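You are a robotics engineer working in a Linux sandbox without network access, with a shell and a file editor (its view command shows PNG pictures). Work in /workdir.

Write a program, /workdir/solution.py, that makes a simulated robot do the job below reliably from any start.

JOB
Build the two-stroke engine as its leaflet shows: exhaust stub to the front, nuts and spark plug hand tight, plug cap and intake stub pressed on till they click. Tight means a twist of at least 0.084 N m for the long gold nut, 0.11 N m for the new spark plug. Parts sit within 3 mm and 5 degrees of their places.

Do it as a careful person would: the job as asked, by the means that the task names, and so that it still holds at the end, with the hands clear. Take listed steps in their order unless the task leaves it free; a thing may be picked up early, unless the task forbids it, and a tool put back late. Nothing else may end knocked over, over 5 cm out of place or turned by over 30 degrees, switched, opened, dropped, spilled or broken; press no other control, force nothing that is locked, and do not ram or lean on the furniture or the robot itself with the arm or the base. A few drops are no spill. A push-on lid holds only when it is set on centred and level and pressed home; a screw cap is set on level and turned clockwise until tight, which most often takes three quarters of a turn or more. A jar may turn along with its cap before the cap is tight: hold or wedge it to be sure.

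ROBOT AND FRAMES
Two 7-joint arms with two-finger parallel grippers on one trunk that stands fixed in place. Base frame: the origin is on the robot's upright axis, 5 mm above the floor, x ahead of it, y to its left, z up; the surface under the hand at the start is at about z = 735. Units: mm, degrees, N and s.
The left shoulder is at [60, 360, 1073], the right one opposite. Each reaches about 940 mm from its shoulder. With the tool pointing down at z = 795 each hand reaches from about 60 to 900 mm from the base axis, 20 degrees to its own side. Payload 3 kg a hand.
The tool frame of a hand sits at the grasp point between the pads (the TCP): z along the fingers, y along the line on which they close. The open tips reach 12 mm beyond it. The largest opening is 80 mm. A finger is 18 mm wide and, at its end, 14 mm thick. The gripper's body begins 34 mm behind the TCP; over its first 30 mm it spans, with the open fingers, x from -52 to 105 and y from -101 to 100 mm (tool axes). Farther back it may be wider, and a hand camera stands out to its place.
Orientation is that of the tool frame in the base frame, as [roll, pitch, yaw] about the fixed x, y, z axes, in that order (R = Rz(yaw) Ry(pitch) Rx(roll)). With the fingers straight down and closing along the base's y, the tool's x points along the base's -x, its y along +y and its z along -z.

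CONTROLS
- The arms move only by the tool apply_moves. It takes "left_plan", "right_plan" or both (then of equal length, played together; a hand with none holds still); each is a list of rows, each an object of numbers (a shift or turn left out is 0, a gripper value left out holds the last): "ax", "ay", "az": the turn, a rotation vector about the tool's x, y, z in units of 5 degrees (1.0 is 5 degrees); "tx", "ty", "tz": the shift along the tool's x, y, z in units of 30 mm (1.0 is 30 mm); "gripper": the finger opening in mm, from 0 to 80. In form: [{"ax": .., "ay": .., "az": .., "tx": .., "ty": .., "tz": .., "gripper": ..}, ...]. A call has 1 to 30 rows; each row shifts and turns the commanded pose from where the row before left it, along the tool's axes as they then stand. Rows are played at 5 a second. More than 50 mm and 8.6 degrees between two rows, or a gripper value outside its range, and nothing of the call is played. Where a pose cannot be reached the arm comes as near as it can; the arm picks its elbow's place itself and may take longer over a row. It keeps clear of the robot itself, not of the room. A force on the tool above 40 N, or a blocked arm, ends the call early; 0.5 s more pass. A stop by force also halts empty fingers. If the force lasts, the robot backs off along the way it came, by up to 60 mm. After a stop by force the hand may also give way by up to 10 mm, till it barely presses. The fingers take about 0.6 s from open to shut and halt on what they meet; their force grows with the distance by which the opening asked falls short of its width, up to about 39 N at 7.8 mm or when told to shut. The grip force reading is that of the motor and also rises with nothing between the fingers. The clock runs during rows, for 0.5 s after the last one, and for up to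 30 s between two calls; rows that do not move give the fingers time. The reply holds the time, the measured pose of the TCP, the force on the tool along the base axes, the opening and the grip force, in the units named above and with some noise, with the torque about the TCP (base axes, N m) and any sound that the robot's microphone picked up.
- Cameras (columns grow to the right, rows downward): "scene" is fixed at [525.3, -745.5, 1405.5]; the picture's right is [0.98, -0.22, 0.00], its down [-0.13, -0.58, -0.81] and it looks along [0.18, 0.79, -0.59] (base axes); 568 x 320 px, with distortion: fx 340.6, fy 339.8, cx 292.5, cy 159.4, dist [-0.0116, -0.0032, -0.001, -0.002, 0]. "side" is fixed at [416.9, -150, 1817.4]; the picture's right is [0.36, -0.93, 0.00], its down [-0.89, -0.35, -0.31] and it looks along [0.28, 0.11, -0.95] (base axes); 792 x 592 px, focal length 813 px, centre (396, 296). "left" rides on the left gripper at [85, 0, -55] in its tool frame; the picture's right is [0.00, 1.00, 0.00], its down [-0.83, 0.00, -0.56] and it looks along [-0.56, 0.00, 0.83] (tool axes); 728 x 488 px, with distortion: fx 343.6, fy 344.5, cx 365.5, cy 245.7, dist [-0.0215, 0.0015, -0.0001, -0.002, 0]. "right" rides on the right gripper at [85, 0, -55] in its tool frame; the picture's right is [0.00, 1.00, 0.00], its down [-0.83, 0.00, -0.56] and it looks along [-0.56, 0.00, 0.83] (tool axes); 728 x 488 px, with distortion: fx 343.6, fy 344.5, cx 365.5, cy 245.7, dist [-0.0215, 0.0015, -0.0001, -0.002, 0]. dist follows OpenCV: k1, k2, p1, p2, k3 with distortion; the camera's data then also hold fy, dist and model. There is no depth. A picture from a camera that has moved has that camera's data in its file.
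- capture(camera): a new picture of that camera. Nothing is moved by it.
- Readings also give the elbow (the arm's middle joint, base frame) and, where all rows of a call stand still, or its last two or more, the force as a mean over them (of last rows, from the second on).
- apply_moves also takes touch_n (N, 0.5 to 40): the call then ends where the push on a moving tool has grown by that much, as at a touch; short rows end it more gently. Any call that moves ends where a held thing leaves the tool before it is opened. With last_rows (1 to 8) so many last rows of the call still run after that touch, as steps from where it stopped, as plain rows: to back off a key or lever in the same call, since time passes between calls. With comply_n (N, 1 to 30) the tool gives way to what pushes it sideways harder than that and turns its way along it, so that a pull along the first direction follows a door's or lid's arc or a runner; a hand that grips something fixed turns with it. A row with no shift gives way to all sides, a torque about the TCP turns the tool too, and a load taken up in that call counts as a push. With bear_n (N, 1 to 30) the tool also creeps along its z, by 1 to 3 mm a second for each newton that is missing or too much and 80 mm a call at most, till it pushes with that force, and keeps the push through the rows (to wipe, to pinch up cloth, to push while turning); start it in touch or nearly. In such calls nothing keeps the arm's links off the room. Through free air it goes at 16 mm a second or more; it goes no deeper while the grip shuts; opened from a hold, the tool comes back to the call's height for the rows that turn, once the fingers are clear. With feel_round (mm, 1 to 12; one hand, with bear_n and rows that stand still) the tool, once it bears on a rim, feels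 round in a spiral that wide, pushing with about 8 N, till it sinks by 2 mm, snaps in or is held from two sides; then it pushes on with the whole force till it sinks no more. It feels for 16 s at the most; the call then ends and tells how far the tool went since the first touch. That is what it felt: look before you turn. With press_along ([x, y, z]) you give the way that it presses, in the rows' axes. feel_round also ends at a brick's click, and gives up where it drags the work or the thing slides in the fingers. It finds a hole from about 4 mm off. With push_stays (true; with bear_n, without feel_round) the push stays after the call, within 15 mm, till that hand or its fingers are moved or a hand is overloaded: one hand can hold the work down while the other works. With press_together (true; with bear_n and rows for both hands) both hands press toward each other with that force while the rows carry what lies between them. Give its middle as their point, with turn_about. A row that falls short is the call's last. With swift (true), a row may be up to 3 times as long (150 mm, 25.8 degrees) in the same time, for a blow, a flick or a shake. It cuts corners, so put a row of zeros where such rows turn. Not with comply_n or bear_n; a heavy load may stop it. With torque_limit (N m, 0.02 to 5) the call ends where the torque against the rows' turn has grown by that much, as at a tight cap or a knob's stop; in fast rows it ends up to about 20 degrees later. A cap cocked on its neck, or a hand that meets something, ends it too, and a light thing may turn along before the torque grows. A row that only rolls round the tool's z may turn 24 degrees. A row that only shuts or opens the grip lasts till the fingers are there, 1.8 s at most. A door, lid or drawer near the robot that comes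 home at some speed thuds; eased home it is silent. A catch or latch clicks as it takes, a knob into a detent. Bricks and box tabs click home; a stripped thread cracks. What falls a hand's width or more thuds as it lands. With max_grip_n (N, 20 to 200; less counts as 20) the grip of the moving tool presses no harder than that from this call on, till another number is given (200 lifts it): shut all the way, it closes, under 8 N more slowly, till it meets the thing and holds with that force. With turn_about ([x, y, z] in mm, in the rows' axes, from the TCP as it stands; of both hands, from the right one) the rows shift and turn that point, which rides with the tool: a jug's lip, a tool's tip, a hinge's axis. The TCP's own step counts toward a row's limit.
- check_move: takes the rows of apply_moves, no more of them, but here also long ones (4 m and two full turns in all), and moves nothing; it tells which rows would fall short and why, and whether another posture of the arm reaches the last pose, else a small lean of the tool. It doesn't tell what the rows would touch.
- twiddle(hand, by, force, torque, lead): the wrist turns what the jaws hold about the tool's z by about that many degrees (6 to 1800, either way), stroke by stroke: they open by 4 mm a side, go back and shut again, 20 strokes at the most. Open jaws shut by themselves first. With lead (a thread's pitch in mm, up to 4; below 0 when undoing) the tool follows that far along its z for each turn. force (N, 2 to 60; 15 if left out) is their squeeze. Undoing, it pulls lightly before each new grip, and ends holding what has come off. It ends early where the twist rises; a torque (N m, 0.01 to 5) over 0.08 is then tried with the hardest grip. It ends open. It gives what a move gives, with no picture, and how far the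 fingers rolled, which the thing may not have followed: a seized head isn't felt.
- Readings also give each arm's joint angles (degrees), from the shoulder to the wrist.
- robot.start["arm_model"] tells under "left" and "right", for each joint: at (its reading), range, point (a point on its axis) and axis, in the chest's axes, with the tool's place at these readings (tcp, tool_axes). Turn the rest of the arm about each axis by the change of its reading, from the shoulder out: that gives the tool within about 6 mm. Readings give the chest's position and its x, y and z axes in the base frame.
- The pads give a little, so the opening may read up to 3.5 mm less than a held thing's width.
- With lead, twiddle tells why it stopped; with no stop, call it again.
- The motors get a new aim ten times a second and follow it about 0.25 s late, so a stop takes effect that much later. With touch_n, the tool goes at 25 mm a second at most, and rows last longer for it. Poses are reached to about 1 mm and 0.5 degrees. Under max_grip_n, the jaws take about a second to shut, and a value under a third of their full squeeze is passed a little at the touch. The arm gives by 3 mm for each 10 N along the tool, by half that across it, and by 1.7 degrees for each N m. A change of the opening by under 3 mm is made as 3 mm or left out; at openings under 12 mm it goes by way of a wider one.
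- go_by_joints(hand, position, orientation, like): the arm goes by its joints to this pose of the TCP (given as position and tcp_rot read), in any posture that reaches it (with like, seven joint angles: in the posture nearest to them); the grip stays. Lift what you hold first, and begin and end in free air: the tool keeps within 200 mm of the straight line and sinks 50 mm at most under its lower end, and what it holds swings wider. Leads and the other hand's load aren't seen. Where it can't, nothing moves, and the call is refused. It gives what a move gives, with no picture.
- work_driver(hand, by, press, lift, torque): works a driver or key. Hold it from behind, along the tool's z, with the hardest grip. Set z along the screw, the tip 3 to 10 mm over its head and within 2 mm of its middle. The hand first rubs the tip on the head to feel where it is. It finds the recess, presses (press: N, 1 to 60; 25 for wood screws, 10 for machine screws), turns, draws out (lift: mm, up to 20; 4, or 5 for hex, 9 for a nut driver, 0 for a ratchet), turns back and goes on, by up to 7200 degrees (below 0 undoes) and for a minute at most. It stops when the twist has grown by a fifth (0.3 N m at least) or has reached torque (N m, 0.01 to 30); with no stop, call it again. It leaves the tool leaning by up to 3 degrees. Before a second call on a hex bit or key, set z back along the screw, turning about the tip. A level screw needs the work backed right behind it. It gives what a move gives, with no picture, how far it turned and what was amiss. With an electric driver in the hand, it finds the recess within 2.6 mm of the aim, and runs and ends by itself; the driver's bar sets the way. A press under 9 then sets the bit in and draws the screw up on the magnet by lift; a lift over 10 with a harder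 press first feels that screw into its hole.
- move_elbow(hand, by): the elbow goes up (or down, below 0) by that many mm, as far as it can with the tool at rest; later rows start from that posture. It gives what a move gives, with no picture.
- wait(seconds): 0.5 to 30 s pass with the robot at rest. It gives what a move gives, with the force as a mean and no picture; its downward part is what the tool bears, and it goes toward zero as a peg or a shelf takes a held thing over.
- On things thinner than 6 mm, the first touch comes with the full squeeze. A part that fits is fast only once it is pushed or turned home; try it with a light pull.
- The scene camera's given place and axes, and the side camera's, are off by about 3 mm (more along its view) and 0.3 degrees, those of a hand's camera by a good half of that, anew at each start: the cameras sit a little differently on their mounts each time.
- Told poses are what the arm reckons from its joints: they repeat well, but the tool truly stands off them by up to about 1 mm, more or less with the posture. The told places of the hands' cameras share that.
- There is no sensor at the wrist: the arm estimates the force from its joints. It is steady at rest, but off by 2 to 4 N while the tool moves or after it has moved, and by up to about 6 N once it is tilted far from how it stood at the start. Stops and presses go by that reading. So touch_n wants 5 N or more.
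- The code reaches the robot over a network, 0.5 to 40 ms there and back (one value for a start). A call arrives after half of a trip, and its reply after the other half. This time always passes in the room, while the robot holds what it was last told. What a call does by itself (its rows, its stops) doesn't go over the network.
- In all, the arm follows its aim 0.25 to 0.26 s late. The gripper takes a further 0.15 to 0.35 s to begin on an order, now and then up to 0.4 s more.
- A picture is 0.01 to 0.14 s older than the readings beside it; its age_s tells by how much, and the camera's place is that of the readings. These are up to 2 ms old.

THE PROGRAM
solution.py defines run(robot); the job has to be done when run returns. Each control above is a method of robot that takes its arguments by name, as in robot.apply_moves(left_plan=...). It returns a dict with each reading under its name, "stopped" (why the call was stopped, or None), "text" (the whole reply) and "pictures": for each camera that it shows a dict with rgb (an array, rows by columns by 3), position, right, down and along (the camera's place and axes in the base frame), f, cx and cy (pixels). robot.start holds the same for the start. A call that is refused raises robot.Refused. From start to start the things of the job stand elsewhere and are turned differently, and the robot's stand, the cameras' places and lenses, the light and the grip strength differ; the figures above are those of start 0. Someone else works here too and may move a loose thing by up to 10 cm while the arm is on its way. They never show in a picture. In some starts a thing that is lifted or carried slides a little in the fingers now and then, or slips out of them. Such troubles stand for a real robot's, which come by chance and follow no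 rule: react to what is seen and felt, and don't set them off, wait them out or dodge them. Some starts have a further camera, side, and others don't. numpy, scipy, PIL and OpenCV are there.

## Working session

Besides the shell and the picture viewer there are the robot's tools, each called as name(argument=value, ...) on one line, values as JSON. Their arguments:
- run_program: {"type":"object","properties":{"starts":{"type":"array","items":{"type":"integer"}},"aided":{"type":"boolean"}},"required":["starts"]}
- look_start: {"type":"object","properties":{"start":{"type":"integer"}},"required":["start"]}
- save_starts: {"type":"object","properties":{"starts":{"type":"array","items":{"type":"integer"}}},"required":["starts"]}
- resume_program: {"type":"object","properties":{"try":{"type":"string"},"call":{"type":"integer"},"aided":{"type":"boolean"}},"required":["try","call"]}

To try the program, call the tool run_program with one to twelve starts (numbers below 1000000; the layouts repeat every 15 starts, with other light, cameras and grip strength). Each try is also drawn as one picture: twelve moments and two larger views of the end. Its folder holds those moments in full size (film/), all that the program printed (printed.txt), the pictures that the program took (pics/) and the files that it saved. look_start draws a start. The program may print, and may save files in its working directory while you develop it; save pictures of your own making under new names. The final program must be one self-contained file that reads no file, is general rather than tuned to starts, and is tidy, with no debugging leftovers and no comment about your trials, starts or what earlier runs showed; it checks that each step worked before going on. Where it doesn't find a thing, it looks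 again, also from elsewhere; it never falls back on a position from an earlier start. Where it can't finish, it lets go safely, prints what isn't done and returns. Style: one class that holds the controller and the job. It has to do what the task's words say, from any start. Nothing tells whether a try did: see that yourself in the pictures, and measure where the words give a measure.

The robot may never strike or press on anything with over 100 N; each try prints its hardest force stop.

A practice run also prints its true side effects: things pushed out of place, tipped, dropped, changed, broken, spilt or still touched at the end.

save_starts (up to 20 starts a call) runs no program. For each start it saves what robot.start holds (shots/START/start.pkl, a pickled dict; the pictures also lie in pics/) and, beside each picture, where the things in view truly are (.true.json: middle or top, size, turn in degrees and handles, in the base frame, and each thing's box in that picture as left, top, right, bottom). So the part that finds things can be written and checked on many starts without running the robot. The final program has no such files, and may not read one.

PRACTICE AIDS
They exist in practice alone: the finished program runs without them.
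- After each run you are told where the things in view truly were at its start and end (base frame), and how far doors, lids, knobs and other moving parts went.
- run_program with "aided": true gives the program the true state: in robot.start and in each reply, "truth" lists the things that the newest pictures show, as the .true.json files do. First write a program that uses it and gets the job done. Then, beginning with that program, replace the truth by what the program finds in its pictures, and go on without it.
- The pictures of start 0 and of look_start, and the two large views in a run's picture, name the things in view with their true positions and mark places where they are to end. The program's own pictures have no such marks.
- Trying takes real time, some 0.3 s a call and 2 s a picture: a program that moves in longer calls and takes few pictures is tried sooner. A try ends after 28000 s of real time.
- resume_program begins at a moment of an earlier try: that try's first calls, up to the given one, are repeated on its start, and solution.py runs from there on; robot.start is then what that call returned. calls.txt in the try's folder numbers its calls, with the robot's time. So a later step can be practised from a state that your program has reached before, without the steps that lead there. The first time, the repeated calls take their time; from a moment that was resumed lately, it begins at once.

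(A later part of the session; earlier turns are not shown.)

```bash
cd /workdir && cat src/30_vision.py src/40_kinds.py
```

```text
# ------------------------------------------------------------------ vision


def make_view(picture, mount):
    """A picture with its camera. The told place is corrected by the camera's mount and by the arm's own error."""
    told = np.eye(4)
    u, _, vt = np.linalg.svd(np.array([picture["right"], picture["down"], picture["along"]], float).T)
    told[:3, :3], told[:3, 3] = u @ vt, picture["position"]
    rgb = np.asarray(picture["rgb"], np.uint8)
    return Record(rgb=rgb, smooth=cv2.GaussianBlur(rgb.astype(np.float32), (0, 0), 0.6), told=told, mount=mount,
                  sway=guess(None, np.eye(4), [0.35, 0.35, 0.35, 0.04, 0.04, 0.04]),
                  focal=np.array([picture["f"], picture.get("fy", picture["f"])], float),
                  centre=np.array([picture["cx"], picture["cy"]], float) - 0.5,
                  dist=np.array(picture.get("dist", np.zeros(5)), float), blockers=[])


def camera_of(view):
    return view.told @ view.mount.frame @ view.sway.frame


def to_pixels(view, seen):
    """Pixels of points that are given in the camera's frame."""
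    depth = np.maximum(seen[..., 2], 1.0)
    x, y = np.clip(seen[..., 0] / depth, -1.8, 1.8), np.clip(seen[..., 1] / depth, -1.8, 1.8)
    k1, k2, p1, p2, k3 = view.dist
    r2 = x * x + y * y
    radial = 1 + r2 * (k1 + r2 * (k2 + r2 * k3))
    bent = np.stack([x * radial + 2 * p1 * x * y + p2 * (r2 + 2 * x * x),
                     y * radial + p1 * (r2 + 2 * y * y) + 2 * p2 * x * y], -1)
    return bent * view.focal + view.centre


def project(view, points):
    return to_pixels(view, carry(inverse(camera_of(view)), points))


def in_picture(view, pixels, border=3):
    rows, columns = view.rgb.shape[:2]
    return ((pixels > border) & (pixels < np.array([columns, rows]) - 1 - border)).all(-1)


def sample(image, pixels):
    pixels = pixels.astype(np.float32)
    return cv2.remap(image, pixels[..., 0], pixels[..., 1], cv2.INTER_LINEAR, borderMode=cv2.BORDER_REPLICATE)


def blocked(view, points, but=()):
    """Which points lie behind the fingers or behind a thing that stood there when the picture was taken."""
    hidden = np.zeros(len(points), bool)
    eye = camera_of(view)[:3, 3]
    rays = unit(points - eye)
    for name, model, frame in view.blockers:
        if name in but:
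            continue
        towards = carry(frame, model.middle) - eye
        near = towards @ towards - (rays @ towards) ** 2 < (model.radius + 1) ** 2
        if near.any():
            back = inverse(frame)
            hidden[near] |= hidden_by(model.solids, carry(back, points[near]), carry(back, eye),
                                      0.6 if name == "fingers" else -0.4)
    return hidden


def frame_in(view, thing):
    """Where a thing was in the room for a view; a held thing's frame is kept relative to the tool."""
    return view.tool @ thing.frame if thing.held else thing.frame


def visible_edges(view, thing):
    """The thing's edge points that show in a view, with their pixels and the picture's edge normals."""
    frame = frame_in(view, thing)
    to_camera = inverse(camera_of(view)) @ frame
    eye = inverse(to_camera)[:3, 3]
    points, tangents = edges_from(thing.model, eye)
    pixels = to_pixels(view, carry(to_camera, points))
    keep = in_picture(view, pixels) & (np.abs((unit(points - eye) * tangents).sum(1)) < 0.97)
    keep[keep] = ~hidden_by(thing.model.solids, points[keep], eye)
    keep[keep] = ~blocked(view, carry(frame, points[keep]), but=thing.names)
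    points, pixels = points[keep], pixels[keep]
    along = unit(to_pixels(view, carry(to_camera, points + 0.05 * tangents[keep])) - pixels)
    return points, pixels, np.c_[-along[:, 1], along[:, 0]]


def find_edges(view, thing, reach):
    """For each visible edge point, the three strongest picture edges within reach pixels across it."""
    points, pixels, normals = visible_edges(view, thing)
    if len(points) < 6:
        return None
    steps = np.arange(-reach - 1.5, reach + 1.6, 0.5)
    across = pixels[:, None] + steps[:, None] * normals[:, None]
    along = np.c_[normals[:, 1], -normals[:, 0]][:, None]
    lanes = np.sqrt([sample(view.smooth, across + k * along) + 30 for k in (-1.0, 0.0, 1.0)])
    slope = 24 * np.sqrt(((lanes[:, :, 2:] - lanes[:, :, :-2]).mean(0) ** 2).mean(2))
    askew = 12 * np.sqrt(((lanes[2] - lanes[0]) ** 2).mean(2))[:, 2:-2]
    before, middle, after = slope[:, :-2], slope[:, 1:-1], slope[:, 2:]
    peaks = np.where((middle > before) & (middle >= after) & (middle > np.maximum(EDGE_FLOOR, 1.7 * askew)), middle, 0)
    peaks[peaks < 0.35 * maximum_filter1d(peaks, 11, axis=1)] = 0
    exact = steps[2:-2] + 0.25 * (after - before) / np.maximum(2 * middle - before - after, 1e-6)
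    best = np.argsort(-peaks, 1)[:, :3]
    strength = np.take_along_axis(peaks, best, 1)
    offsets = np.where(strength > 0, np.take_along_axis(exact, best, 1), 1e3)
    return Record(view=view, thing=thing, points=points, pixels=pixels, normals=normals,
                  offsets=offsets, trust=strength / (strength + 2 * EDGE_FLOOR))


def edge_terms(match, scale):
    """Misses in pixels, their weights, and their derivatives by the thing's pose and by the camera's mount."""
    to_camera = inverse(camera_of(match.view)) @ frame_in(match.view, match.thing)
    seen = carry(to_camera, match.points)
    moved = ((to_pixels(match.view, seen) - match.pixels) * match.normals).sum(1)
    misses = match.offsets - moved[:, None]
    weights = match.trust / (1 + (misses / scale) ** 2) ** 2
    rows, choice = np.arange(len(seen)), weights.argmax(1)
    pull = match.normals * match.view.focal / seen[:, 2:]
    pull = np.c_[pull, -(pull * seen[:, :2]).sum(1) / seen[:, 2]]
    local = pull @ to_camera[:3, :3]
    return (misses[rows, choice], weights[rows, choice],
            np.c_[local, np.radians(np.cross(match.points, local))],
            -np.c_[pull, np.radians(np.cross(seen, pull))])


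def fit(things, views, reaches=(6, 3, 2), mounts=()):
    """Slide the things (and the given camera mounts) till their edges lie on the pictures' edges.

    Each is drawn toward its `expected` frame within its `slack` (mm and degrees, along its `axes`).
    Sets each thing's `score`: the share of its visible edges that was found.
    """
    unknowns = list(things) + list(mounts)
    column = {id(item): 6 * i for i, item in enumerate(unknowns)}
    matches = []
    for reach in reaches:
        matches = [m for view in views for thing in things if (m := find_edges(view, thing, reach))]
        for scale in np.geomspace(reach * 0.8, max(0.8, reach * 0.3), 5):
            normal, right = np.zeros((6 * len(unknowns),) * 2), np.zeros(6 * len(unknowns))
            for match in matches:
                misses, weights, by_thing, by_mount = edge_terms(match, scale)
                slots = column[id(match.thing)] + np.arange(6)
                for mount in (match.view.mount, match.view.sway):
                    if id(mount) in column:
                        slots = np.r_[slots, column[id(mount)] + np.arange(6)]
                        by_thing = np.c_[by_thing, by_mount]
                weighted = by_thing.T * weights / PIXEL_NOISE ** 2
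                normal[np.ix_(slots, slots)] += weighted @ by_thing
                right[slots] += weighted @ misses
            for item in unknowns:
                slots = column[id(item)] + np.arange(6)
                off = inverse(item.axes) @ inverse(item.expected) @ item.frame @ item.axes
                turn, lever = item.axes[:3, :3].T, np.cross(item.axes[:3, 3], np.eye(3))
                change = np.block([[turn, turn @ lever], [0 * turn, turn]]) / item.slack[:, None]
                normal[np.ix_(slots, slots)] += change.T @ change
                right[slots] -= change.T @ (np.r_[off[:3, 3], rotvec(off)] / item.slack)
            steps = np.linalg.solve(normal, right).reshape(-1, 6)
            for item, step in zip(unknowns, steps):
                item.frame = item.frame @ twist(step[:3], step[3:])
    for thing in things:
        found = [np.clip(2 - np.abs(edge_terms(m, 0.8)[0]) / 0.8, 0, 1) for m in matches if m.thing is thing]
        thing.seen = sum(map(len, found))
        thing.score = np.concatenate(found).mean() if found else 0.0


def guess(model, frame, slack, names=(), held=False, axes=None):
    """A thing, or a camera mount, that is thought to be at a frame, give or take the slack."""
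    return Record(model=model, frame=frame, expected=frame, slack=np.array(slack, float), names=names, held=held,
                  axes=np.eye(4) if axes is None else axes, score=0.0, seen=0)


def resting(model, frame, slack, names=()):
    """A guess whose slack runs along the room's axes, about the thing's middle."""
    return guess(model, frame, slack, names, axes=inverse(frame) @ twist(carry(frame, model.middle)))


def best_views(views, thing, count):
    """The views that show a thing from nearest by and most from above."""
    middle, ranked = carry(thing.frame, thing.model.middle), []
    for view in views:
        ray = view.told[:3, 3] - middle
        before = middle + unit(ray) * (thing.model.radius + 3)
        if in_picture(view, project(view, middle), 12) and not blocked(view, before[None], thing.names)[0]:
            ranked.append((norm(ray) / (0.5 + unit(ray)[2]), view))
    return [view for _, view in sorted(ranked, key=lambda entry: entry[0])[:count]]


def edge_field(views, grid, height):
    """The views' edges on a level grid, as mean vectors of their doubled direction."""
    total, count = np.zeros(grid.shape, np.float32), np.full(grid.shape[:2] + (1,), 0.5, np.float32)
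    rough = np.dstack([cv2.resize(grid, None, fx=0.125, fy=0.125), np.full(np.array(grid.shape[:2]) // 8, height)])
    for view in views:
        pixels = project(view, rough)
        shown = in_picture(view, pixels) & (unit(view.told[:3, 3] - rough)[..., 2] > 0.45)
        shown[shown] = ~blocked(view, rough[shown])
        if not shown.any():
            continue
        pixels = cv2.resize(pixels.astype(np.float32), None, fx=8, fy=8)
        shown = cv2.resize(shown.astype(np.float32), None, fx=8, fy=8)[..., None]
        flat = cv2.GaussianBlur(np.sqrt(sample(view.rgb, pixels) + np.float32(30)), (0, 0), 0.7)
        gx, gy = cv2.Scharr(flat, -1, 1, 0, scale=0.43), cv2.Scharr(flat, -1, 0, 1, scale=0.43)
        xx, yy, xy = (cv2.transform(product, np.ones((1, 3))) for product in (gx * gx, gy * gy, gx * gy))
        floor = 2 * EDGE_FLOOR ** 2 + 0.3 * cv2.blur(xx + yy, (5, 5))
        total += np.dstack([xx - yy, 2 * xy]) * (shown / (xx + yy + floor)[..., None])
        count += shown
    return total / count


def sightings(model, frames, views, centre, half, cell, most):
    """The likeliest poses of a shape within half mm of a centre: one of the frames, shifted level."""
    xs, ys = (middle + cell * np.arange(-8 * int(reach / cell / 8 + 2), 8 * int(reach / cell / 8 + 2))
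              for middle, reach in zip(centre, np.add(half, model.radius)))
    grid = np.dstack(np.meshgrid(xs, ys))
    fields, size = {}, int((model.radius + norm(model.middle)) / cell) + 2
    best, which = np.zeros(grid.shape[:2], np.float32), np.zeros(grid.shape[:2], int)
    for index, frame in enumerate(frames):
        eye = carry(inverse(frame), frame[:3, 3] + 3000 * UP)
        points, tangents = edges_from(model, eye)
        tangents = tangents @ frame[:3, :3].T
        keep = (np.abs(tangents[:, 2]) < 0.8) & ~hidden_by(model.solids, points, eye)
        levels = np.round(carry(frame, points)[:, 2] / 3)
        keep &= (levels[:, None] == levels[keep]).mean(1) > 0.07
        points, levels, (tx, ty) = carry(frame, points[keep]), levels[keep], unit(tangents[keep, :2]).T
        facing = (ty - 1j * tx) ** 2
        lengthwise = (facing * facing.sum().conjugate()).real > 0
        cells, scores = np.round(points[:, 1::-1] / cell).astype(int) + size, []
        for group in (lengthwise == value for value in np.unique(lengthwise)):
            scores.append(np.zeros(grid.shape[:2], np.float32))
            for level in np.unique(levels[group]):
                if level not in fields:
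                    fields[level] = cv2.split(edge_field(views, grid, points[levels == level, 2].mean()))
                chosen = group & (levels == level)
                for field, weights in zip(fields[level], (facing.real, facing.imag)):
                    kernel = np.zeros((2 * size + 1,) * 2, np.float32)
                    np.add.at(kernel, tuple(cells[chosen].T), weights[chosen] / group.sum())
                    scores[-1] += cv2.filter2D(field, -1, kernel, borderType=cv2.BORDER_CONSTANT)
        score = np.sqrt(np.maximum(scores[0], 0) * np.maximum(scores[-1], 0))
        which[score > best] = index
        best = np.maximum(best, score)
    peaks = (best == cv2.dilate(best, np.ones((7, 7)))) & (best > 0.1) & (np.abs(grid - centre) <= half).all(2)
    order = np.argsort(-best[peaks])[:most]
    return [(score, shifted(frames[index], (*place, 0)))
            for score, index, place in zip(best[peaks][order], which[peaks][order], grid[peaks][order])]


# ------------------------------------------------------------------- steps

ROUND = 15              # the step in which the turns of a round part are tried
LEANS = (0, 12, -12, 24, -24, 35, -35, 45, -45, 54, -54)


def grips(width, zone, height, spots=((0, 0, 0),), pitches=LEANS, rolls=(0,), spare=12.0, cost=0.0):
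    """Ways to hold a part that is so wide between the heights of a zone: tool poses in the part's frame.

    The pads take it at a height and at one of the spots (x, y, yaw), leaning by a pitch about their
    closing line. A hand that is rolled as it takes a light part tips the part into line with its pads.
    """
    def tool(x, y, yaw, pitch, roll):
        return (pose(x, y, height, yaw) @ DOWN @ twist(turn=(roll, 0, 0)) @ twist(turn=(0, pitch, 0))
                @ twist((0, 0, -PAD)))

    return [Record(taking=tool(*spot, pitch, roll), frame=tool(*spot, pitch, 0), width=width, opening=width + spare,
                   zone=np.linspace((*spot[:2], zone[0]), (*spot[:2], zone[1]), 21),
                   cost=cost + (min(abs(pitch), 60) / 18) ** 2 + (roll / 7) ** 2)
            for spot in spots for pitch in pitches for roll in rolls]


def kind(label, model, holds, period, base, seat, mouth, drop, tumbles=(), two_ended=False, squeeze=200,
         lead=None, pressed=False):
    """A kind of part. It looks the same every period degrees, and if two-ended also upside down.

    Its foot belongs at the height seat on its base, and meets its guide at the height mouth. It may be let go
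    up to drop mm above the seat. tumbles are the turns in which it can lie when it has fallen over.
    """
    likes = turns(period)
    if two_ended:
        flip = twist(model.middle) @ twist(turn=(180, 0, 0)) @ pose(yaw=90 * (period == 180)) @ twist(-model.middle)
        likes = np.concatenate([likes, flip @ likes])
    rests = [turns(6)[:1 if period == ROUND else period // 6]]
    for fallen in (twist(turn=turn) for turn in tumbles):
        rests.append(turns(12)[:15 if two_ended else 30] @ raised(fallen, -carry(fallen, model.skin)[:, 2].min()))
    return Record(label=label, model=model, grips=holds, period=period, likes=likes, base=base, seat=seat, mouth=mouth,
                  drop=drop, rests=rests, squeeze=squeeze, lead=lead, pressed=pressed,
                  seat_turns=turns(ROUND if lead else period))


GASKET_GRIPS = grips(64, (0, 2), 4.5, [(0, 0, 0), (0, 0, 90)], LEANS[:7])
BARREL_SPOTS = [(32.7 * x, 32.7 * y, 90 * x * x + flip)
                for flip in (0, 180) for x, y in ((1, 0), (-1, 0), (0, 1), (0, -1))]
KINDS = {
    "dowel": kind("dowel", DOWEL, grips(10.5, (0, 15), 11, rolls=(0, 12, -12), spare=10), ROUND,
                  "crankcase", DECK - 4.5, STUD_TOP, 95, [(90, 0, 0)], two_ended=True),
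    "green": kind("green base gasket", BASE_GASKET, GASKET_GRIPS, 180,
                  "crankcase", DECK, STUD_TOP, 95, two_ended=True, squeeze=20),
    "barrel": kind("cylinder barrel", BARREL, grips(26.5, (45, 61), 57, BARREL_SPOTS, LEANS[:5]), 360,
                   "crankcase", DECK + 2, STUD_TOP, 14),
    "copper": kind("copper head gasket", HEAD_GASKET, GASKET_GRIPS, 180,
                   "crankcase", DECK + 63.5, STUD_TOP, 32, two_ended=True, squeeze=20),
    "head": kind("head", HEAD, grips(34, (10, 25.5), 20, [(0, 0, 90)], LEANS[:7], spare=10), 180,
                 "crankcase", DECK + 65.3, STUD_TOP, 8),
    "washer": kind("washer", WASHER, grips(16.5, (0.5, 2.5), 5), ROUND,
                   "crankcase", DECK + 91.5, STUD_TOP, 8, two_ended=True),
    "nut": kind("long gold nut", NUT, grips(13, (0, 18), 12, [(0, 0, 30)]), 60,
                "crankcase", DECK + 100.6, STUD_TOP, 0, [(0, 90, 0)], two_ended=True, lead=1.0),
    "plug": kind("spark plug", PLUG, grips(11.2, (28, 55), 42, spare=16), 60,
                 "head", 20.7, 25.7, 0, [(0, 97, 0)], lead=1.25),
    "cap": kind("plug cap", CAP, grips(20.6, (8, 42), 30), ROUND,
                "plug", 36, 66, 0, [(90, 0, 0)], pressed=True),
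    "reed": kind("reed valve", REED, grips(36, (24.7, 33), 33) + grips(42, (24.7, 33), 33, [(0, 0, 90)]), 180,
                 "crankcase", INTAKE - 24.7, INTAKE, 8, [(62, 0, 0), (0, 72, 0)]),
    "stub": kind("intake stub", STUB, grips(26.2, (11, 37), 27), ROUND,
                 "reed", 27, 33, 0, [(97, 0, 0)], pressed=True),
}

# The parts in the leaflet's order, each with its place on its base.
SEATS = {**{f"dowel {i + 1}": stud for i, stud in enumerate(DOWEL_STUDS)},
         "green": AXIS, "barrel": AXIS, "copper": AXIS, "head": AXIS,
         **{f"{name} {i + 1}": stud for name in ("washer", "nut") for i, stud in enumerate(STUDS)},
         "plug": AXIS, "cap": AXIS, "reed": POCKET, "stub": AXIS}

# The pegs, holes and rails that the kit's holders have for the parts.
HOLDERS = {"green": ("rack", (0, -55, 15.6)), "copper": ("rack", (0, 55, 15.6)),
           **{f"washer {i + 1}": ("board", (x, -40, 23)) for i, x in enumerate(PEGS)},
           **{f"nut {i + 1}": ("board", (x, -92, 14)) for i, x in enumerate(PEGS)},
           "plug": ("board", (25, 20, 6.5)), "cap": ("board", (72, 75, 14)),
           "stub": ("board", (0, 85, 8.7)), "reed": ("board", (-68, 85.2, 5))}

# How each fixture leans, on which side of the crankcase it is sought, and how far its edges are followed.
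FIXTURES = {"leaflet": (LEAFLET, twist((0, 0, 5.5), (60, 0, 0)), (0, 210, 0), (24, 12, 6, 3)),
            "board": (BOARD, np.eye(4), (280, 30, 0), (6, 3, 2)),
            "rack": (RACK, np.eye(4), (-330, 0, 0), (6, 3, 2))}


def kind_of(name):
    return KINDS[name.split()[0]]
```

```bash
cd /workdir && cat src/50_arms.py src/60_plan.py
```

```text
# -------------------------------------------------------------- controller

HANDS = ("left", "right")
SIDE = {"left": 1.0, "right": -1.0}
WRIST_REACH = 713.0     # farthest that a wrist is sent from its shoulder


class Setback(Exception):
    """A step went wrong and may be tried again."""


class EngineBuilder:
    """Finds the kit, and fits its parts one by one in the leaflet's order."""

    def __init__(self, robot):
        self.robot = robot
        self.reading = robot.start
        self.aim = {hand: self.tool(hand) for hand in HANDS}
        self.things = {}
        self.fitted, self.missing = [], {}
        self.bench = 740.0
        self.mounts, self.camera_in_tool, self.shoulder = {}, {}, {}

    # ---- arms

    def call(self, control, **arguments):
        reply = getattr(self.robot, control)(**arguments)
        if "left_position" in reply:
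            self.reading = reply
        return reply

    def tool(self, hand):
        frame = twist(self.reading[hand + "_position"])
        frame[:3, :3] = Rotation.from_euler("xyz", self.reading[hand + "_tcp_rot"], degrees=True).as_matrix()
        return frame

    def gap(self, hand):
        return self.reading[hand + "_finger_gap"]

    def force(self, hand):
        return np.array(self.reading[hand + "_force"])

    def move(self, hand, *targets, speed=235.0, gap=None, rest=0, **options):
        """Take the tool through the targets at a speed in mm/s. Tells whether it ran to the end."""
        rows, here = [], self.aim[hand]
        for target in targets:
            way, start = inverse(here) @ target, here
            count = int(np.ceil(max(norm(way[:3, 3]) * 5 / speed, norm(rotvec(way)) / 8.3, 1e-6)))
            for i in range(1, count + 1):
                there = between(start, target, i / count)
                step, here = inverse(here) @ there, there
                rows.append(dict(zip(("tx", "ty", "tz", "ax", "ay", "az"),
                                     map(float, np.r_[step[:3, 3] / 30, rotvec(step) / 5]))))
        rows += [{} for _ in range(rest)]
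        if gap is not None:
            rows[0]["gripper"] = float(gap)
        self.aim[hand] = here
        for first in range(0, len(rows), 30):
            reply = self.call("apply_moves", **{hand + "_plan": rows[first:first + 30]}, **options)
            if reply["stopped"] or "out of reach" in reply["text"] or "bear_n" in options:
                self.aim[hand] = self.tool(hand)
                return False
        return True

    def settle(self, hand, target, **options):
        """Move to a target in free air, and make up for a drift of the commanded pose."""
        for _ in range(3):
            if not self.move(hand, target, rest=1, **options):
                return False
            miss = inverse(target) @ self.tool(hand)
            if norm(miss[:3, 3]) < 1.0 and norm(rotvec(miss)) < 0.4:
                break
            self.aim[hand] = self.tool(hand)
        return True

    def set_gap(self, hand, gap, **options):
        self.move(hand, rest=1, gap=gap, **options)
        self.move(hand, rest=1)

    def posture(self, hand, frames):
        """For tool poses, with the elbow up: the forearm's frames, and the last joint's turns from mid range."""
        axis = frames[..., :3, 2]
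        flange = frames[..., :3, 3] - 207 * axis - self.shoulder[hand]
        wrist = flange - 88 * unit(flange * [1, 1, 0])
        for _ in range(3):
            span, level = np.maximum(norm(wrist, axis=-1, keepdims=True), 100.0), unit(wrist * [1, 1, 0])
            bend = np.arccos(np.minimum(1.0, (span ** 2 + 392.8 ** 2 - 326.6 ** 2) / (785.6 * span)))
            slope = np.arcsin(wrist[..., 2:] / span) - bend - np.radians(12.1)
            along = level * np.cos(slope) + UP * np.sin(slope)
            hinge, aside = np.cross(along, axis), np.cross(UP, level)
            hinge = unit(hinge * np.sign(np.vecdot(hinge, aside))[..., None] + 0.1 * aside)
            outward = unit(np.cross(axis, hinge))
            wrist = flange - 88 * outward
        forearm, inward = np.array(frames), -SIDE[hand] * hinge
        forearm[..., :3, :] = np.stack([along, np.cross(inward, along), inward, wrist + self.shoulder[hand]], -1)
        across = frames[..., :3, 0]
        turn = np.degrees(np.arctan2(np.vecdot(np.cross(outward, across), axis), -np.vecdot(outward, across)))
        return forearm, wrap(turn + 45 * SIDE[hand])

    def strain(self, hand, frames):
        """How awkward tool poses are for an arm; infinite where they are out of reach."""
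        forearm, turn = self.posture(hand, frames)
        span = norm(forearm[..., :3, 3] - self.shoulder[hand], axis=-1)
        sideways = np.vecdot(frames[..., :3, 2], unit(np.cross(UP, forearm[..., :3, 0])))
        bend = np.vecdot(frames[..., :3, 2], forearm[..., :3, 0])
        cost = (np.maximum(0.0, span - 640) / 45) ** 2 + ((turn - 35 * SIDE[hand]) / 110) ** 2 + 2 * sideways ** 2
        fine = (span > 250) & (span < WRIST_REACH) & (np.abs(turn) < 150) & (np.abs(bend) < 0.97)
        return np.where(fine & (frames[..., 2, 2] < -0.45), cost, np.inf)

    def within_reach(self, hand, frames):
        """The poses, drawn toward the shoulder as far as the arm needs."""
        for _ in range(4):
            wrist = self.posture(hand, frames)[0][..., :3, 3] - self.shoulder[hand]
            excess = np.maximum(0.0, norm(wrist, axis=-1, keepdims=True) - WRIST_REACH)
            frames = shifted(frames, -unit(wrist * [1, 1, 0]) * excess)
        return frames

    def terrain(self, but=None):
        return terrain_of([thing for name, thing in self.things.items() if name != but and not thing.held], self.bench)

    def lift_needed(self, terrain, hand, frames, gaps, margin=TIGHT):
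        """How far tool poses have to rise till the fingers, the palm and the arm are clear of all things."""
        return np.max([*(depth_in(terrain[margin], frames, fingers_at(round(gap)).skin) + 0.7 for gap in gaps),
                       depth_in(terrain[max(margin, CLOSE)], frames, PALM) + 3,
                       depth_in(terrain[WIDE], frames, WRIST) + 6,
                       depth_in(terrain[WIDE], self.posture(hand, frames)[0], FOREARM) + 6], 0)

    def route(self, hand, start, target, gap, load):
        """Poses that lead up, over all things and down to a target, turning the way that the wrist allows."""
        headings = [np.degrees(np.arctan2(-end[0, 1], end[1, 1])) for end in (start, target)]
        wanted = self.posture(hand, target)[1] - self.posture(hand, start)[1]
        turn = wanted + wrap(headings[1] - headings[0] - wanted)
        way, last = target[:3, 3] - start[:3, 3], pose(yaw=-turn) @ target
        legs = 1 + int(max(np.hypot(turn, norm(rotvec(inverse(start) @ last))) / 8, norm(way) / 42))
        shares = np.linspace(0, 1, 3 * legs + 1)
        frames = np.array([pose(yaw=turn * share) @ between(start, last, share) for share in shares])
        frames[:, :3, 3] = start[:3, 3] + np.outer(shares, way)
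        frames, terrain = self.within_reach(hand, frames), self.terrain()
        lifts = self.lift_needed(terrain, hand, frames, (gap, gap / 3), WIDE) + 12
        if load:
            lifts = np.maximum(lifts, depth_in(terrain[WIDE], frames @ load.frame, load.model.skin) + 12)
        heights = np.maximum(frames[:, 2, 3] + np.maximum(lifts, 0), self.bench + 95)
        heights = np.minimum(np.maximum.accumulate(heights), np.maximum.accumulate(heights[::-1])[::-1])
        lifts = maximum_filter1d(heights - frames[:, 2, 3], 7)[::3]
        return self.within_reach(hand, raised(frames[::3], lifts))

    def travel(self, hand, target, gap=None, load=None):
        """Go to a pose, keeping the arm and its load well clear. Tells whether it got there."""
        start = self.aim[hand] = self.tool(hand)
        route = self.route(hand, start, target, max(gap or 0.0, self.gap(hand)), load)
        if gap is not None and route[0][2, 3] > start[2, 3] + 5 and not self.move(hand, route[0]):
            return False
        return self.move(hand, *route, target, gap=gap, rest=1)

    def park(self, hand):
        spot = pose(380, 560 * SIDE[hand], self.bench + 360, 15 * SIDE[hand]) @ DOWN
        if norm(self.tool(hand)[:3, 3] - spot[:3, 3]) > 30:
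            self.travel(hand, spot)

    def make_way_for(self, hand):
        self.park("left" if hand == "right" else "right")

    # ---- cameras

    def read_start(self):
        start = self.robot.start
        for camera in start["pictures"]:
            self.mounts[camera] = guess(None, np.eye(4), [2, 2, 3, 0.25, 0.25, 0.25])
        for hand in HANDS:
            told = make_view(start["pictures"][hand], self.mounts[hand]).told
            self.camera_in_tool[hand] = inverse(self.tool(hand)) @ told
            self.shoulder[hand] = (np.array(start["arm_model"][hand]["point"][1]) @ np.array(start["chest axes"])
                                   + start["chest position"])

    def look(self, hand, picture=None):
        view = make_view(picture or self.call("capture", camera=hand)["pictures"][hand], self.mounts[hand])
        view.tool = view.told @ inverse(self.camera_in_tool[hand])
        view.blockers = [("fingers", fingers_at(round(self.gap(hand) * 2) / 2), view.tool)]
        view.blockers += [(name, thing.model, frame_in(view, thing)) for name, thing in self.things.items()]
        return view

    # ---- planning

    def crowding(self, terrain, hand, tools, gaps):
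        """How far tool poses have to rise to be clear, and a cost for how close they then still are."""
        lifts = np.maximum(0.0, self.lift_needed(terrain, hand, tools, gaps))
        return lifts, np.clip(self.lift_needed(terrain, hand, tools, gaps[-1:], NEAR) - lifts, 0, 8) / 5

    def best_taking(self, terrain, hand, part, frame, grip):
        """The easiest way to get a grip on a part at a frame: its cost, the part's like frame, and the tool in it."""
        likes = frame @ part.likes
        cost = self.strain(hand, raised(likes @ grip.taking, [[0], [50]])).max(0)
        likes, cost = likes[np.isfinite(cost)], cost[np.isfinite(cost)]
        if not len(likes):
            return Record(cost=np.inf)
        tools = likes @ grip.taking
        lifts, crowded = self.crowding(terrain, hand, tools, [grip.width, grip.opening])
        length = norm(grip.zone[-1] - grip.zone[0])
        zone = carry(inverse(grip.frame), grip.zone) - lifts[:, None, None] * tools[:, None, 2, :3]
        inside = np.minimum(PAD_HALF - np.abs(zone[..., 0]), np.minimum(TIP - zone[..., 2], zone[..., 2] + 5))
        bite = (inside > min(1.5, length / 5)).mean(1) * length / min(length, 10)
        cost = np.where(bite < 0.4, np.inf, cost + crowded + 5 * np.maximum(0, 1 - bite))
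        best = cost.argmin()
        return Record(cost=cost[best], hand=hand, grip=grip, like=likes[best],
                      tool=inverse(likes[best]) @ raised(tools[best], lifts[best]))

    def best_setting(self, terrain, hand, goal, hold, width):
        """The easiest of a goal's frames for a part with the tool at `hold` in it, and how far it has to fall."""
        cost = self.strain(hand, raised(goal.frames @ hold, [[0], [goal.depth + 20]])).max(0)
        frames, cost = goal.frames[np.isfinite(cost)], cost[np.isfinite(cost)]
        if not len(frames):
            return Record(cost=np.inf)
        drops, crowded = self.crowding(terrain, hand, frames @ hold, [width, width + 8])
        cost = np.where(drops > goal.drop, np.inf, cost + crowded + 2 * drops / (goal.drop + 4))
        best = cost.argmin()
        return Record(cost=cost[best], frame=frames[best], drop=drops[best])

    def plan(self, name, frame, goal=None, terrain=None, grips=None):
        """The hand and grip that bring a part from a frame to a goal most easily, or None."""
        part, best = kind_of(name), Record(cost=np.inf)
        terrain = terrain or self.terrain(but=name)
        for grip, hand in product(sorted(grips or part.grips, key=lambda grip: grip.cost), HANDS):
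            if grip.cost >= best.cost:
                break
            way = self.best_taking(terrain, hand, part, frame, grip)
            way.cost += grip.cost
            if goal and way.cost < best.cost:
                way.cost += self.best_setting(terrain, hand, goal, grip.frame, grip.width).cost
            best = min(best, way, key=lambda option: option.cost)
        return best if np.isfinite(best.cost) else None

    def seat_of(self, name, base=None):
        """The goal for a part on the engine."""
        part = kind_of(name)
        seat = (self.things[part.base].frame if base is None else base) @ pose(*SEATS[name], part.seat)
        return Record(frames=seat @ part.seat_turns, depth=part.mouth - part.seat, drop=part.drop, base=part.base)
```

```bash
cd /workdir && cat src/55_survey.py; cat dev/devmix.py dev/mk.sh
```

```text
    def sight(self, hand, point, heading, pitch, distance):
        """The tool pose that has a point in the middle of the hand's picture."""
        camera = self.camera_in_tool[hand]
        return pose(*point, heading) @ DOWN @ twist(turn=(0, pitch, 0)) @ twist(-carry(camera, UP * distance))

    def look_from(self, hand, frame):
        frame = self.within_reach(hand, frame)
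        lift = self.lift_needed(self.terrain(), hand, frame, [80], WIDE) + 15
        self.make_way_for(hand)
        self.travel(hand, self.within_reach(hand, raised(frame, max(0.0, lift))), gap=80)
        return self.look(hand)

    def look_at(self, point, distance, count, but=None):
        """Pictures of a point from several sides, by the hand that gets them most easily."""
        terrain, choices = self.terrain(but), []
        for hand in HANDS:
            frames = np.array([self.sight(hand, point, heading, pitch, distance * farther) for farther in (1, 1.5)
                               for heading in range(0, 360, 20) for pitch in (20, 5, -10, -25)])
            frames = frames[np.isfinite(self.strain(hand, frames)) & (frames[:, 2, 3] > self.bench + 90)]
            rays = (frames @ self.camera_in_tool[hand])[:, :3, 3] - point
            lines = point + np.linspace(0.12, 1, 60)[:, None, None] * rays
            cost = (self.strain(hand, frames) / 2 + 4 * norm(rays, axis=1) / distance - 4 * unit(rays)[:, 2]
                    + norm(frames[:, :3, 0] - self.tool(hand)[:3, 0], axis=1) / 2
                    + 6 * (height_at(terrain[NEAR], lines) > lines[..., 2]).any(0)
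                    + np.clip(self.lift_needed(terrain, hand, frames, [80], WIDE) + 15, 0, 60) / 6)
            total, chosen = norm(self.tool(hand)[:3, 3] - point) / 250, []
            for _ in range(count * (len(frames) > 0)):
                best = cost.argmin()
                total += cost[best]
                chosen.append(frames[best])
                cost = cost + 10 * np.maximum(0, 0.6 - norm(unit(rays) - unit(rays[best]), axis=1))
            choices += [(total, hand, chosen)] * bool(chosen)
        _, hand, chosen = min(choices, key=lambda choice: choice[0], default=(0, None, []))
        return [self.look_from(hand, frame) for frame in chosen]

    def tour(self, hand):
        """Pictures of one hand's half of the bench, and of the crankcase from several sides."""
        side, case = SIDE[hand], self.things["crankcase"].frame[:3, 3]
        stops = [((-130, 300 * side - 60, 0), 0, 18, 340), ((-130, 60 * side - 60, 0), 20, 18, 340),
                 ((0, 0, 110), -10, -20, 250), ((0, 0, 110), 85, -15, 250),
                 ((130, 80 * side - 60, 0), 130, 34, 380), ((130, 330 * side - 60, 0), 140, 34, 340),
                 ((0, 300 * side - 60, 0), 80, 10, 320)]
        return [self.look_from(hand, self.sight(hand, case + offset, -side * heading, pitch, distance))
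                for offset, heading, pitch, distance in stops]

    # ---- finding things

    def register(self, name, thing, views=()):
        thing.names, self.things[name] = (name,), thing
        self.missing.pop(name, None)
        for view in views:
            view.blockers = [entry for entry in view.blockers if entry[0] != name] + [(name, thing.model, thing.frame)]

    def find_crankcase(self, views):
        found, frames = [], [pose(0, 0, self.bench, yaw) for yaw in range(-135, -44, 3)]
        for view in views:
            for _, frame in sightings(CRANKCASE, frames, [view], (700, 0), (300, 550), 3.5, 3):
                found.append(guess(CRANKCASE, frame, [10, 10, 10, 0.003, 0.003, 5]))
                fit(found[-1:], [view], (8, 4, 2))
        return max((case for case in found if case.score > 0.68 and case.seen > 200),
                   key=lambda case: (case.score - 0.45) * case.seen, default=None)

    def find_fixture(self, model, lean, views, place, reaches):
        """The best fit of a board or the like near a place in the crankcase's frame, turned much like it."""
        case = self.things["crankcase"].frame
        frames = [pose(0, 0, self.bench, yaw_of(case) + yaw) @ lean for yaw in range(-39, 40, 3)]
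        found = [resting(model, frame, [20, 20, 1, 0.003, 0.003, 5])
                 for _, frame in sightings(model, frames, views, carry(case, place)[:2], (220, 220), 2.5, 5)]
        for thing in found:
            fit([thing], views, reaches)
        return max((thing for thing in found if thing.score > 0.5), key=lambda thing: thing.score, default=None)

    def match(self, name, frame, views, reaches=(5, 3, 2), tilt=0.02):
        """The named part, fitted to the views from a frame on."""
        part = kind_of(name)
        spin = 0.01 if part.period == ROUND and abs(frame[2, 2]) > 0.9 else 4
        thing = resting(part.model, frame, [4, 4, 0.1 + tilt / 8, tilt, tilt, spin], (name,))
        fit([thing], best_views(views, thing, 4), reaches)
        return thing

    def candidates(self, name, views, centre, half):
        """Fits of the named part where it may rest on the bench or on a known thing, the likelier ways first."""
        part, heights = kind_of(name), self.terrain()[0]
        tops = self.terrain(but="leaflet")[0][::5, ::5]
        known_edges = KDTree(np.vstack([carry(thing.frame, thing.model.points) for thing in self.things.values()]))
        cell = float(np.clip(part.model.radius / 18, 1.0, 2.5))

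        def plausible(frame):
            nearby = shifted(frame, [(x, y, 0) for x in (-2, 2) for y in (-2, 2)])
            on_known_edges = np.mean(known_edges.query(carry(frame, part.model.points))[0] < 3)
            return np.abs(depth_in(heights, nearby, part.model.skin)).min() < 1.5 and on_known_edges < 0.6

        for rests, level in product(part.rests, np.unique(tops)):
            places = 5 * np.argwhere(tops == level) + MAP_CORNER
            places = places[(np.abs(places - centre) <= half).all(1)]
            if len(places) < 40:
                continue
            low, high = places.min(0), places.max(0)
            seen = sightings(part.model, raised(rests, level), views, (low + high) / 2, (high - low) / 2, cell, 40)
            for frame in [frame for score, frame in seen if score > 0.17 and plausible(frame)][:6]:
                thing = self.match(name, frame, views, tilt=0.02 if tilt_of(frame) < 20 else 0.5)
                if part.period >= 180 and thing.score > 0.45:
                    thing = max((self.match(name, thing.frame @ turn, views) for turn in turns(90)),
                                key=lambda turned: turned.score)
                yield thing

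    def spot(self, name, candidates, views=(), sure=0.7):
        """Accept the first sure fit of a part, or else take a closer look at the best. Tells whether it is found."""
        doubtful = []
        for thing in candidates:
            if thing.score > sure and thing.seen > len(thing.model.points):
                self.register(name, thing, views)
                return True
            doubtful += [thing] * int(thing.score > LIKELY)
        for thing in sorted(doubtful, key=lambda thing: -thing.score)[:4]:
            closer = self.look_at(carry(thing.frame, thing.model.middle), 190, 2)
            thing = self.match(name, thing.frame, closer, (8, 4, 2), thing.slack[3])
            if thing.score > FOUND:
                self.register(name, thing, views)
                return True
        return False

    def search(self, name):
        """Find a part that is not where it was: round that place first, then on the whole bench."""
        place, case = self.missing[name], self.things["crankcase"].frame[:2, 3]
        if place is not None:
            views = self.look_at(np.append(place[:2], self.bench), 330, 3)
            if self.spot(name, self.candidates(name, views, place[:2], (170, 170))):
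                return
        views = self.tour("left") + self.tour("right")
        if not self.spot(name, self.candidates(name, views, case - (0, 50), (380, 560))):
            raise Setback("it could not be found")

    def survey(self):
        """Find the crankcase, true up the hand cameras on it, and find all the rest round it."""
        views = [self.look(hand, self.robot.start["pictures"][hand]) for hand in HANDS]
        case = self.find_crankcase(views)
        for hand, out in product(HANDS, (150, 400)):
            high = pose(480, out * SIDE[hand], self.bench + 390) @ DOWN
            case = case or self.find_crankcase([self.look_from(hand, high)])
        if case is None:
            raise Setback("the crankcase could not be found")
        self.register("crankcase", case, views)
        self.bench = case.frame[2, 3]
        self.register("leaflet", guess(BEHIND_CRANKCASE, case.frame, np.ones(6)))
        views += self.tour("left") + self.tour("right")
        mounts = [self.mounts[hand] for hand in HANDS]
        fit([case], views, (12, 7, 4), mounts)
        self.bench = case.frame[2, 3]
        for view in views:
            view.blockers = view.blockers[:1] + [("crankcase", CRANKCASE, case.frame)]
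        for name, (model, lean, place, reaches) in FIXTURES.items():
            if fixture := self.find_fixture(model, lean, views, place, reaches):
                self.register(name, fixture, views)
        fit([self.things[name] for name in ("crankcase", "board", "rack") if name in self.things],
            views, (3, 2, 2), mounts + [view.sway for view in views])
        self.bench = case.frame[2, 3]
        self.missing = dict.fromkeys(SEATS)
        for name, (holder, place) in HOLDERS.items():
            if holder in self.things:
                self.spot(name, [self.match(name, self.things[holder].frame @ pose(*place), views)], views, FOUND)
        for name in sorted(self.missing, key=lambda name: -kind_of(name).model.radius):
            self.spot(name, self.candidates(name, views, case.frame[:2, 3] - (0, 50), (350, 520)), views)


import pickle, time, json, os, traceback
np.set_printoptions(precision=2, suppress=True, linewidth=200)
_LOG = open('log.txt', 'w', buffering=1)
def log(*a): print(*a, file=_LOG)
def fs(f): return f'{f[:3,3]} r{rotvec(f)}'
def show(t): return f'{t.frame[:3,3]} yaw {yaw_of(t.frame):.2f} tilt {tilt_of(t.frame):.2f} score {t.score:.2f} n {t.seen}'
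class Dev(EngineBuilder):
    ncall = 0; truth = (); verbose = True
    def call(self, control, **a):
        r = super().call(control, **a); self.ncall += 1
        if r.get('truth'): self.truth = r['truth']
        if control == 'capture': self.pic = r['text'].strip(); return r
        h = a.get('hand') or ('left' if 'left_plan' in a else 'right')
        ex = [t[:330] for t in r['text'].split('\n') if not t.startswith(('left_', 'right_', 'clock', 'chest', 'right joints', 'left joints', 'stops so far'))]
        opt = {k: v for k, v in a.items() if not k.endswith('_plan') and k != 'hand'}
        if ex or (self.verbose and opt and list(opt)!=['touch_n']):
            log(f'  #{self.ncall} {control} {h} {opt} p{r.get(h+"_position")} F{r.get(h+"_force")} gap {r.get(h+"_finger_gap")}/{r.get(h+"_finger_force")}', ' | '.join(ex).replace("the force on the tool changed by as much as was asked; the commanded pose now lies on the row's line, as far along as the tool got", 'TOUCH'))
        return r
    def tr(self, word):
        return [(t['centre'], t['yaw'], t['tilt']) for t in self.truth if word in t['name']]
    def save(self, tag):
        log(f'CHECKPOINT {tag} call {self.ncall} clock {self.reading["clock"]}')
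        pickle.dump({k: v for k, v in self.__dict__.items() if k not in ('robot', 'reading')}, open(f'ck{self.ncall}.pkl', 'wb'))
    def load(self, path):
        self.__dict__.update(pickle.load(open(path, 'rb')))
#!/bin/bash
# mk.sh [dev files]: builds solution.py
cd /workdir; cat src/*.py "$@" > solution.py; python3 -m py_compile solution.py && wc -l solution.py
```

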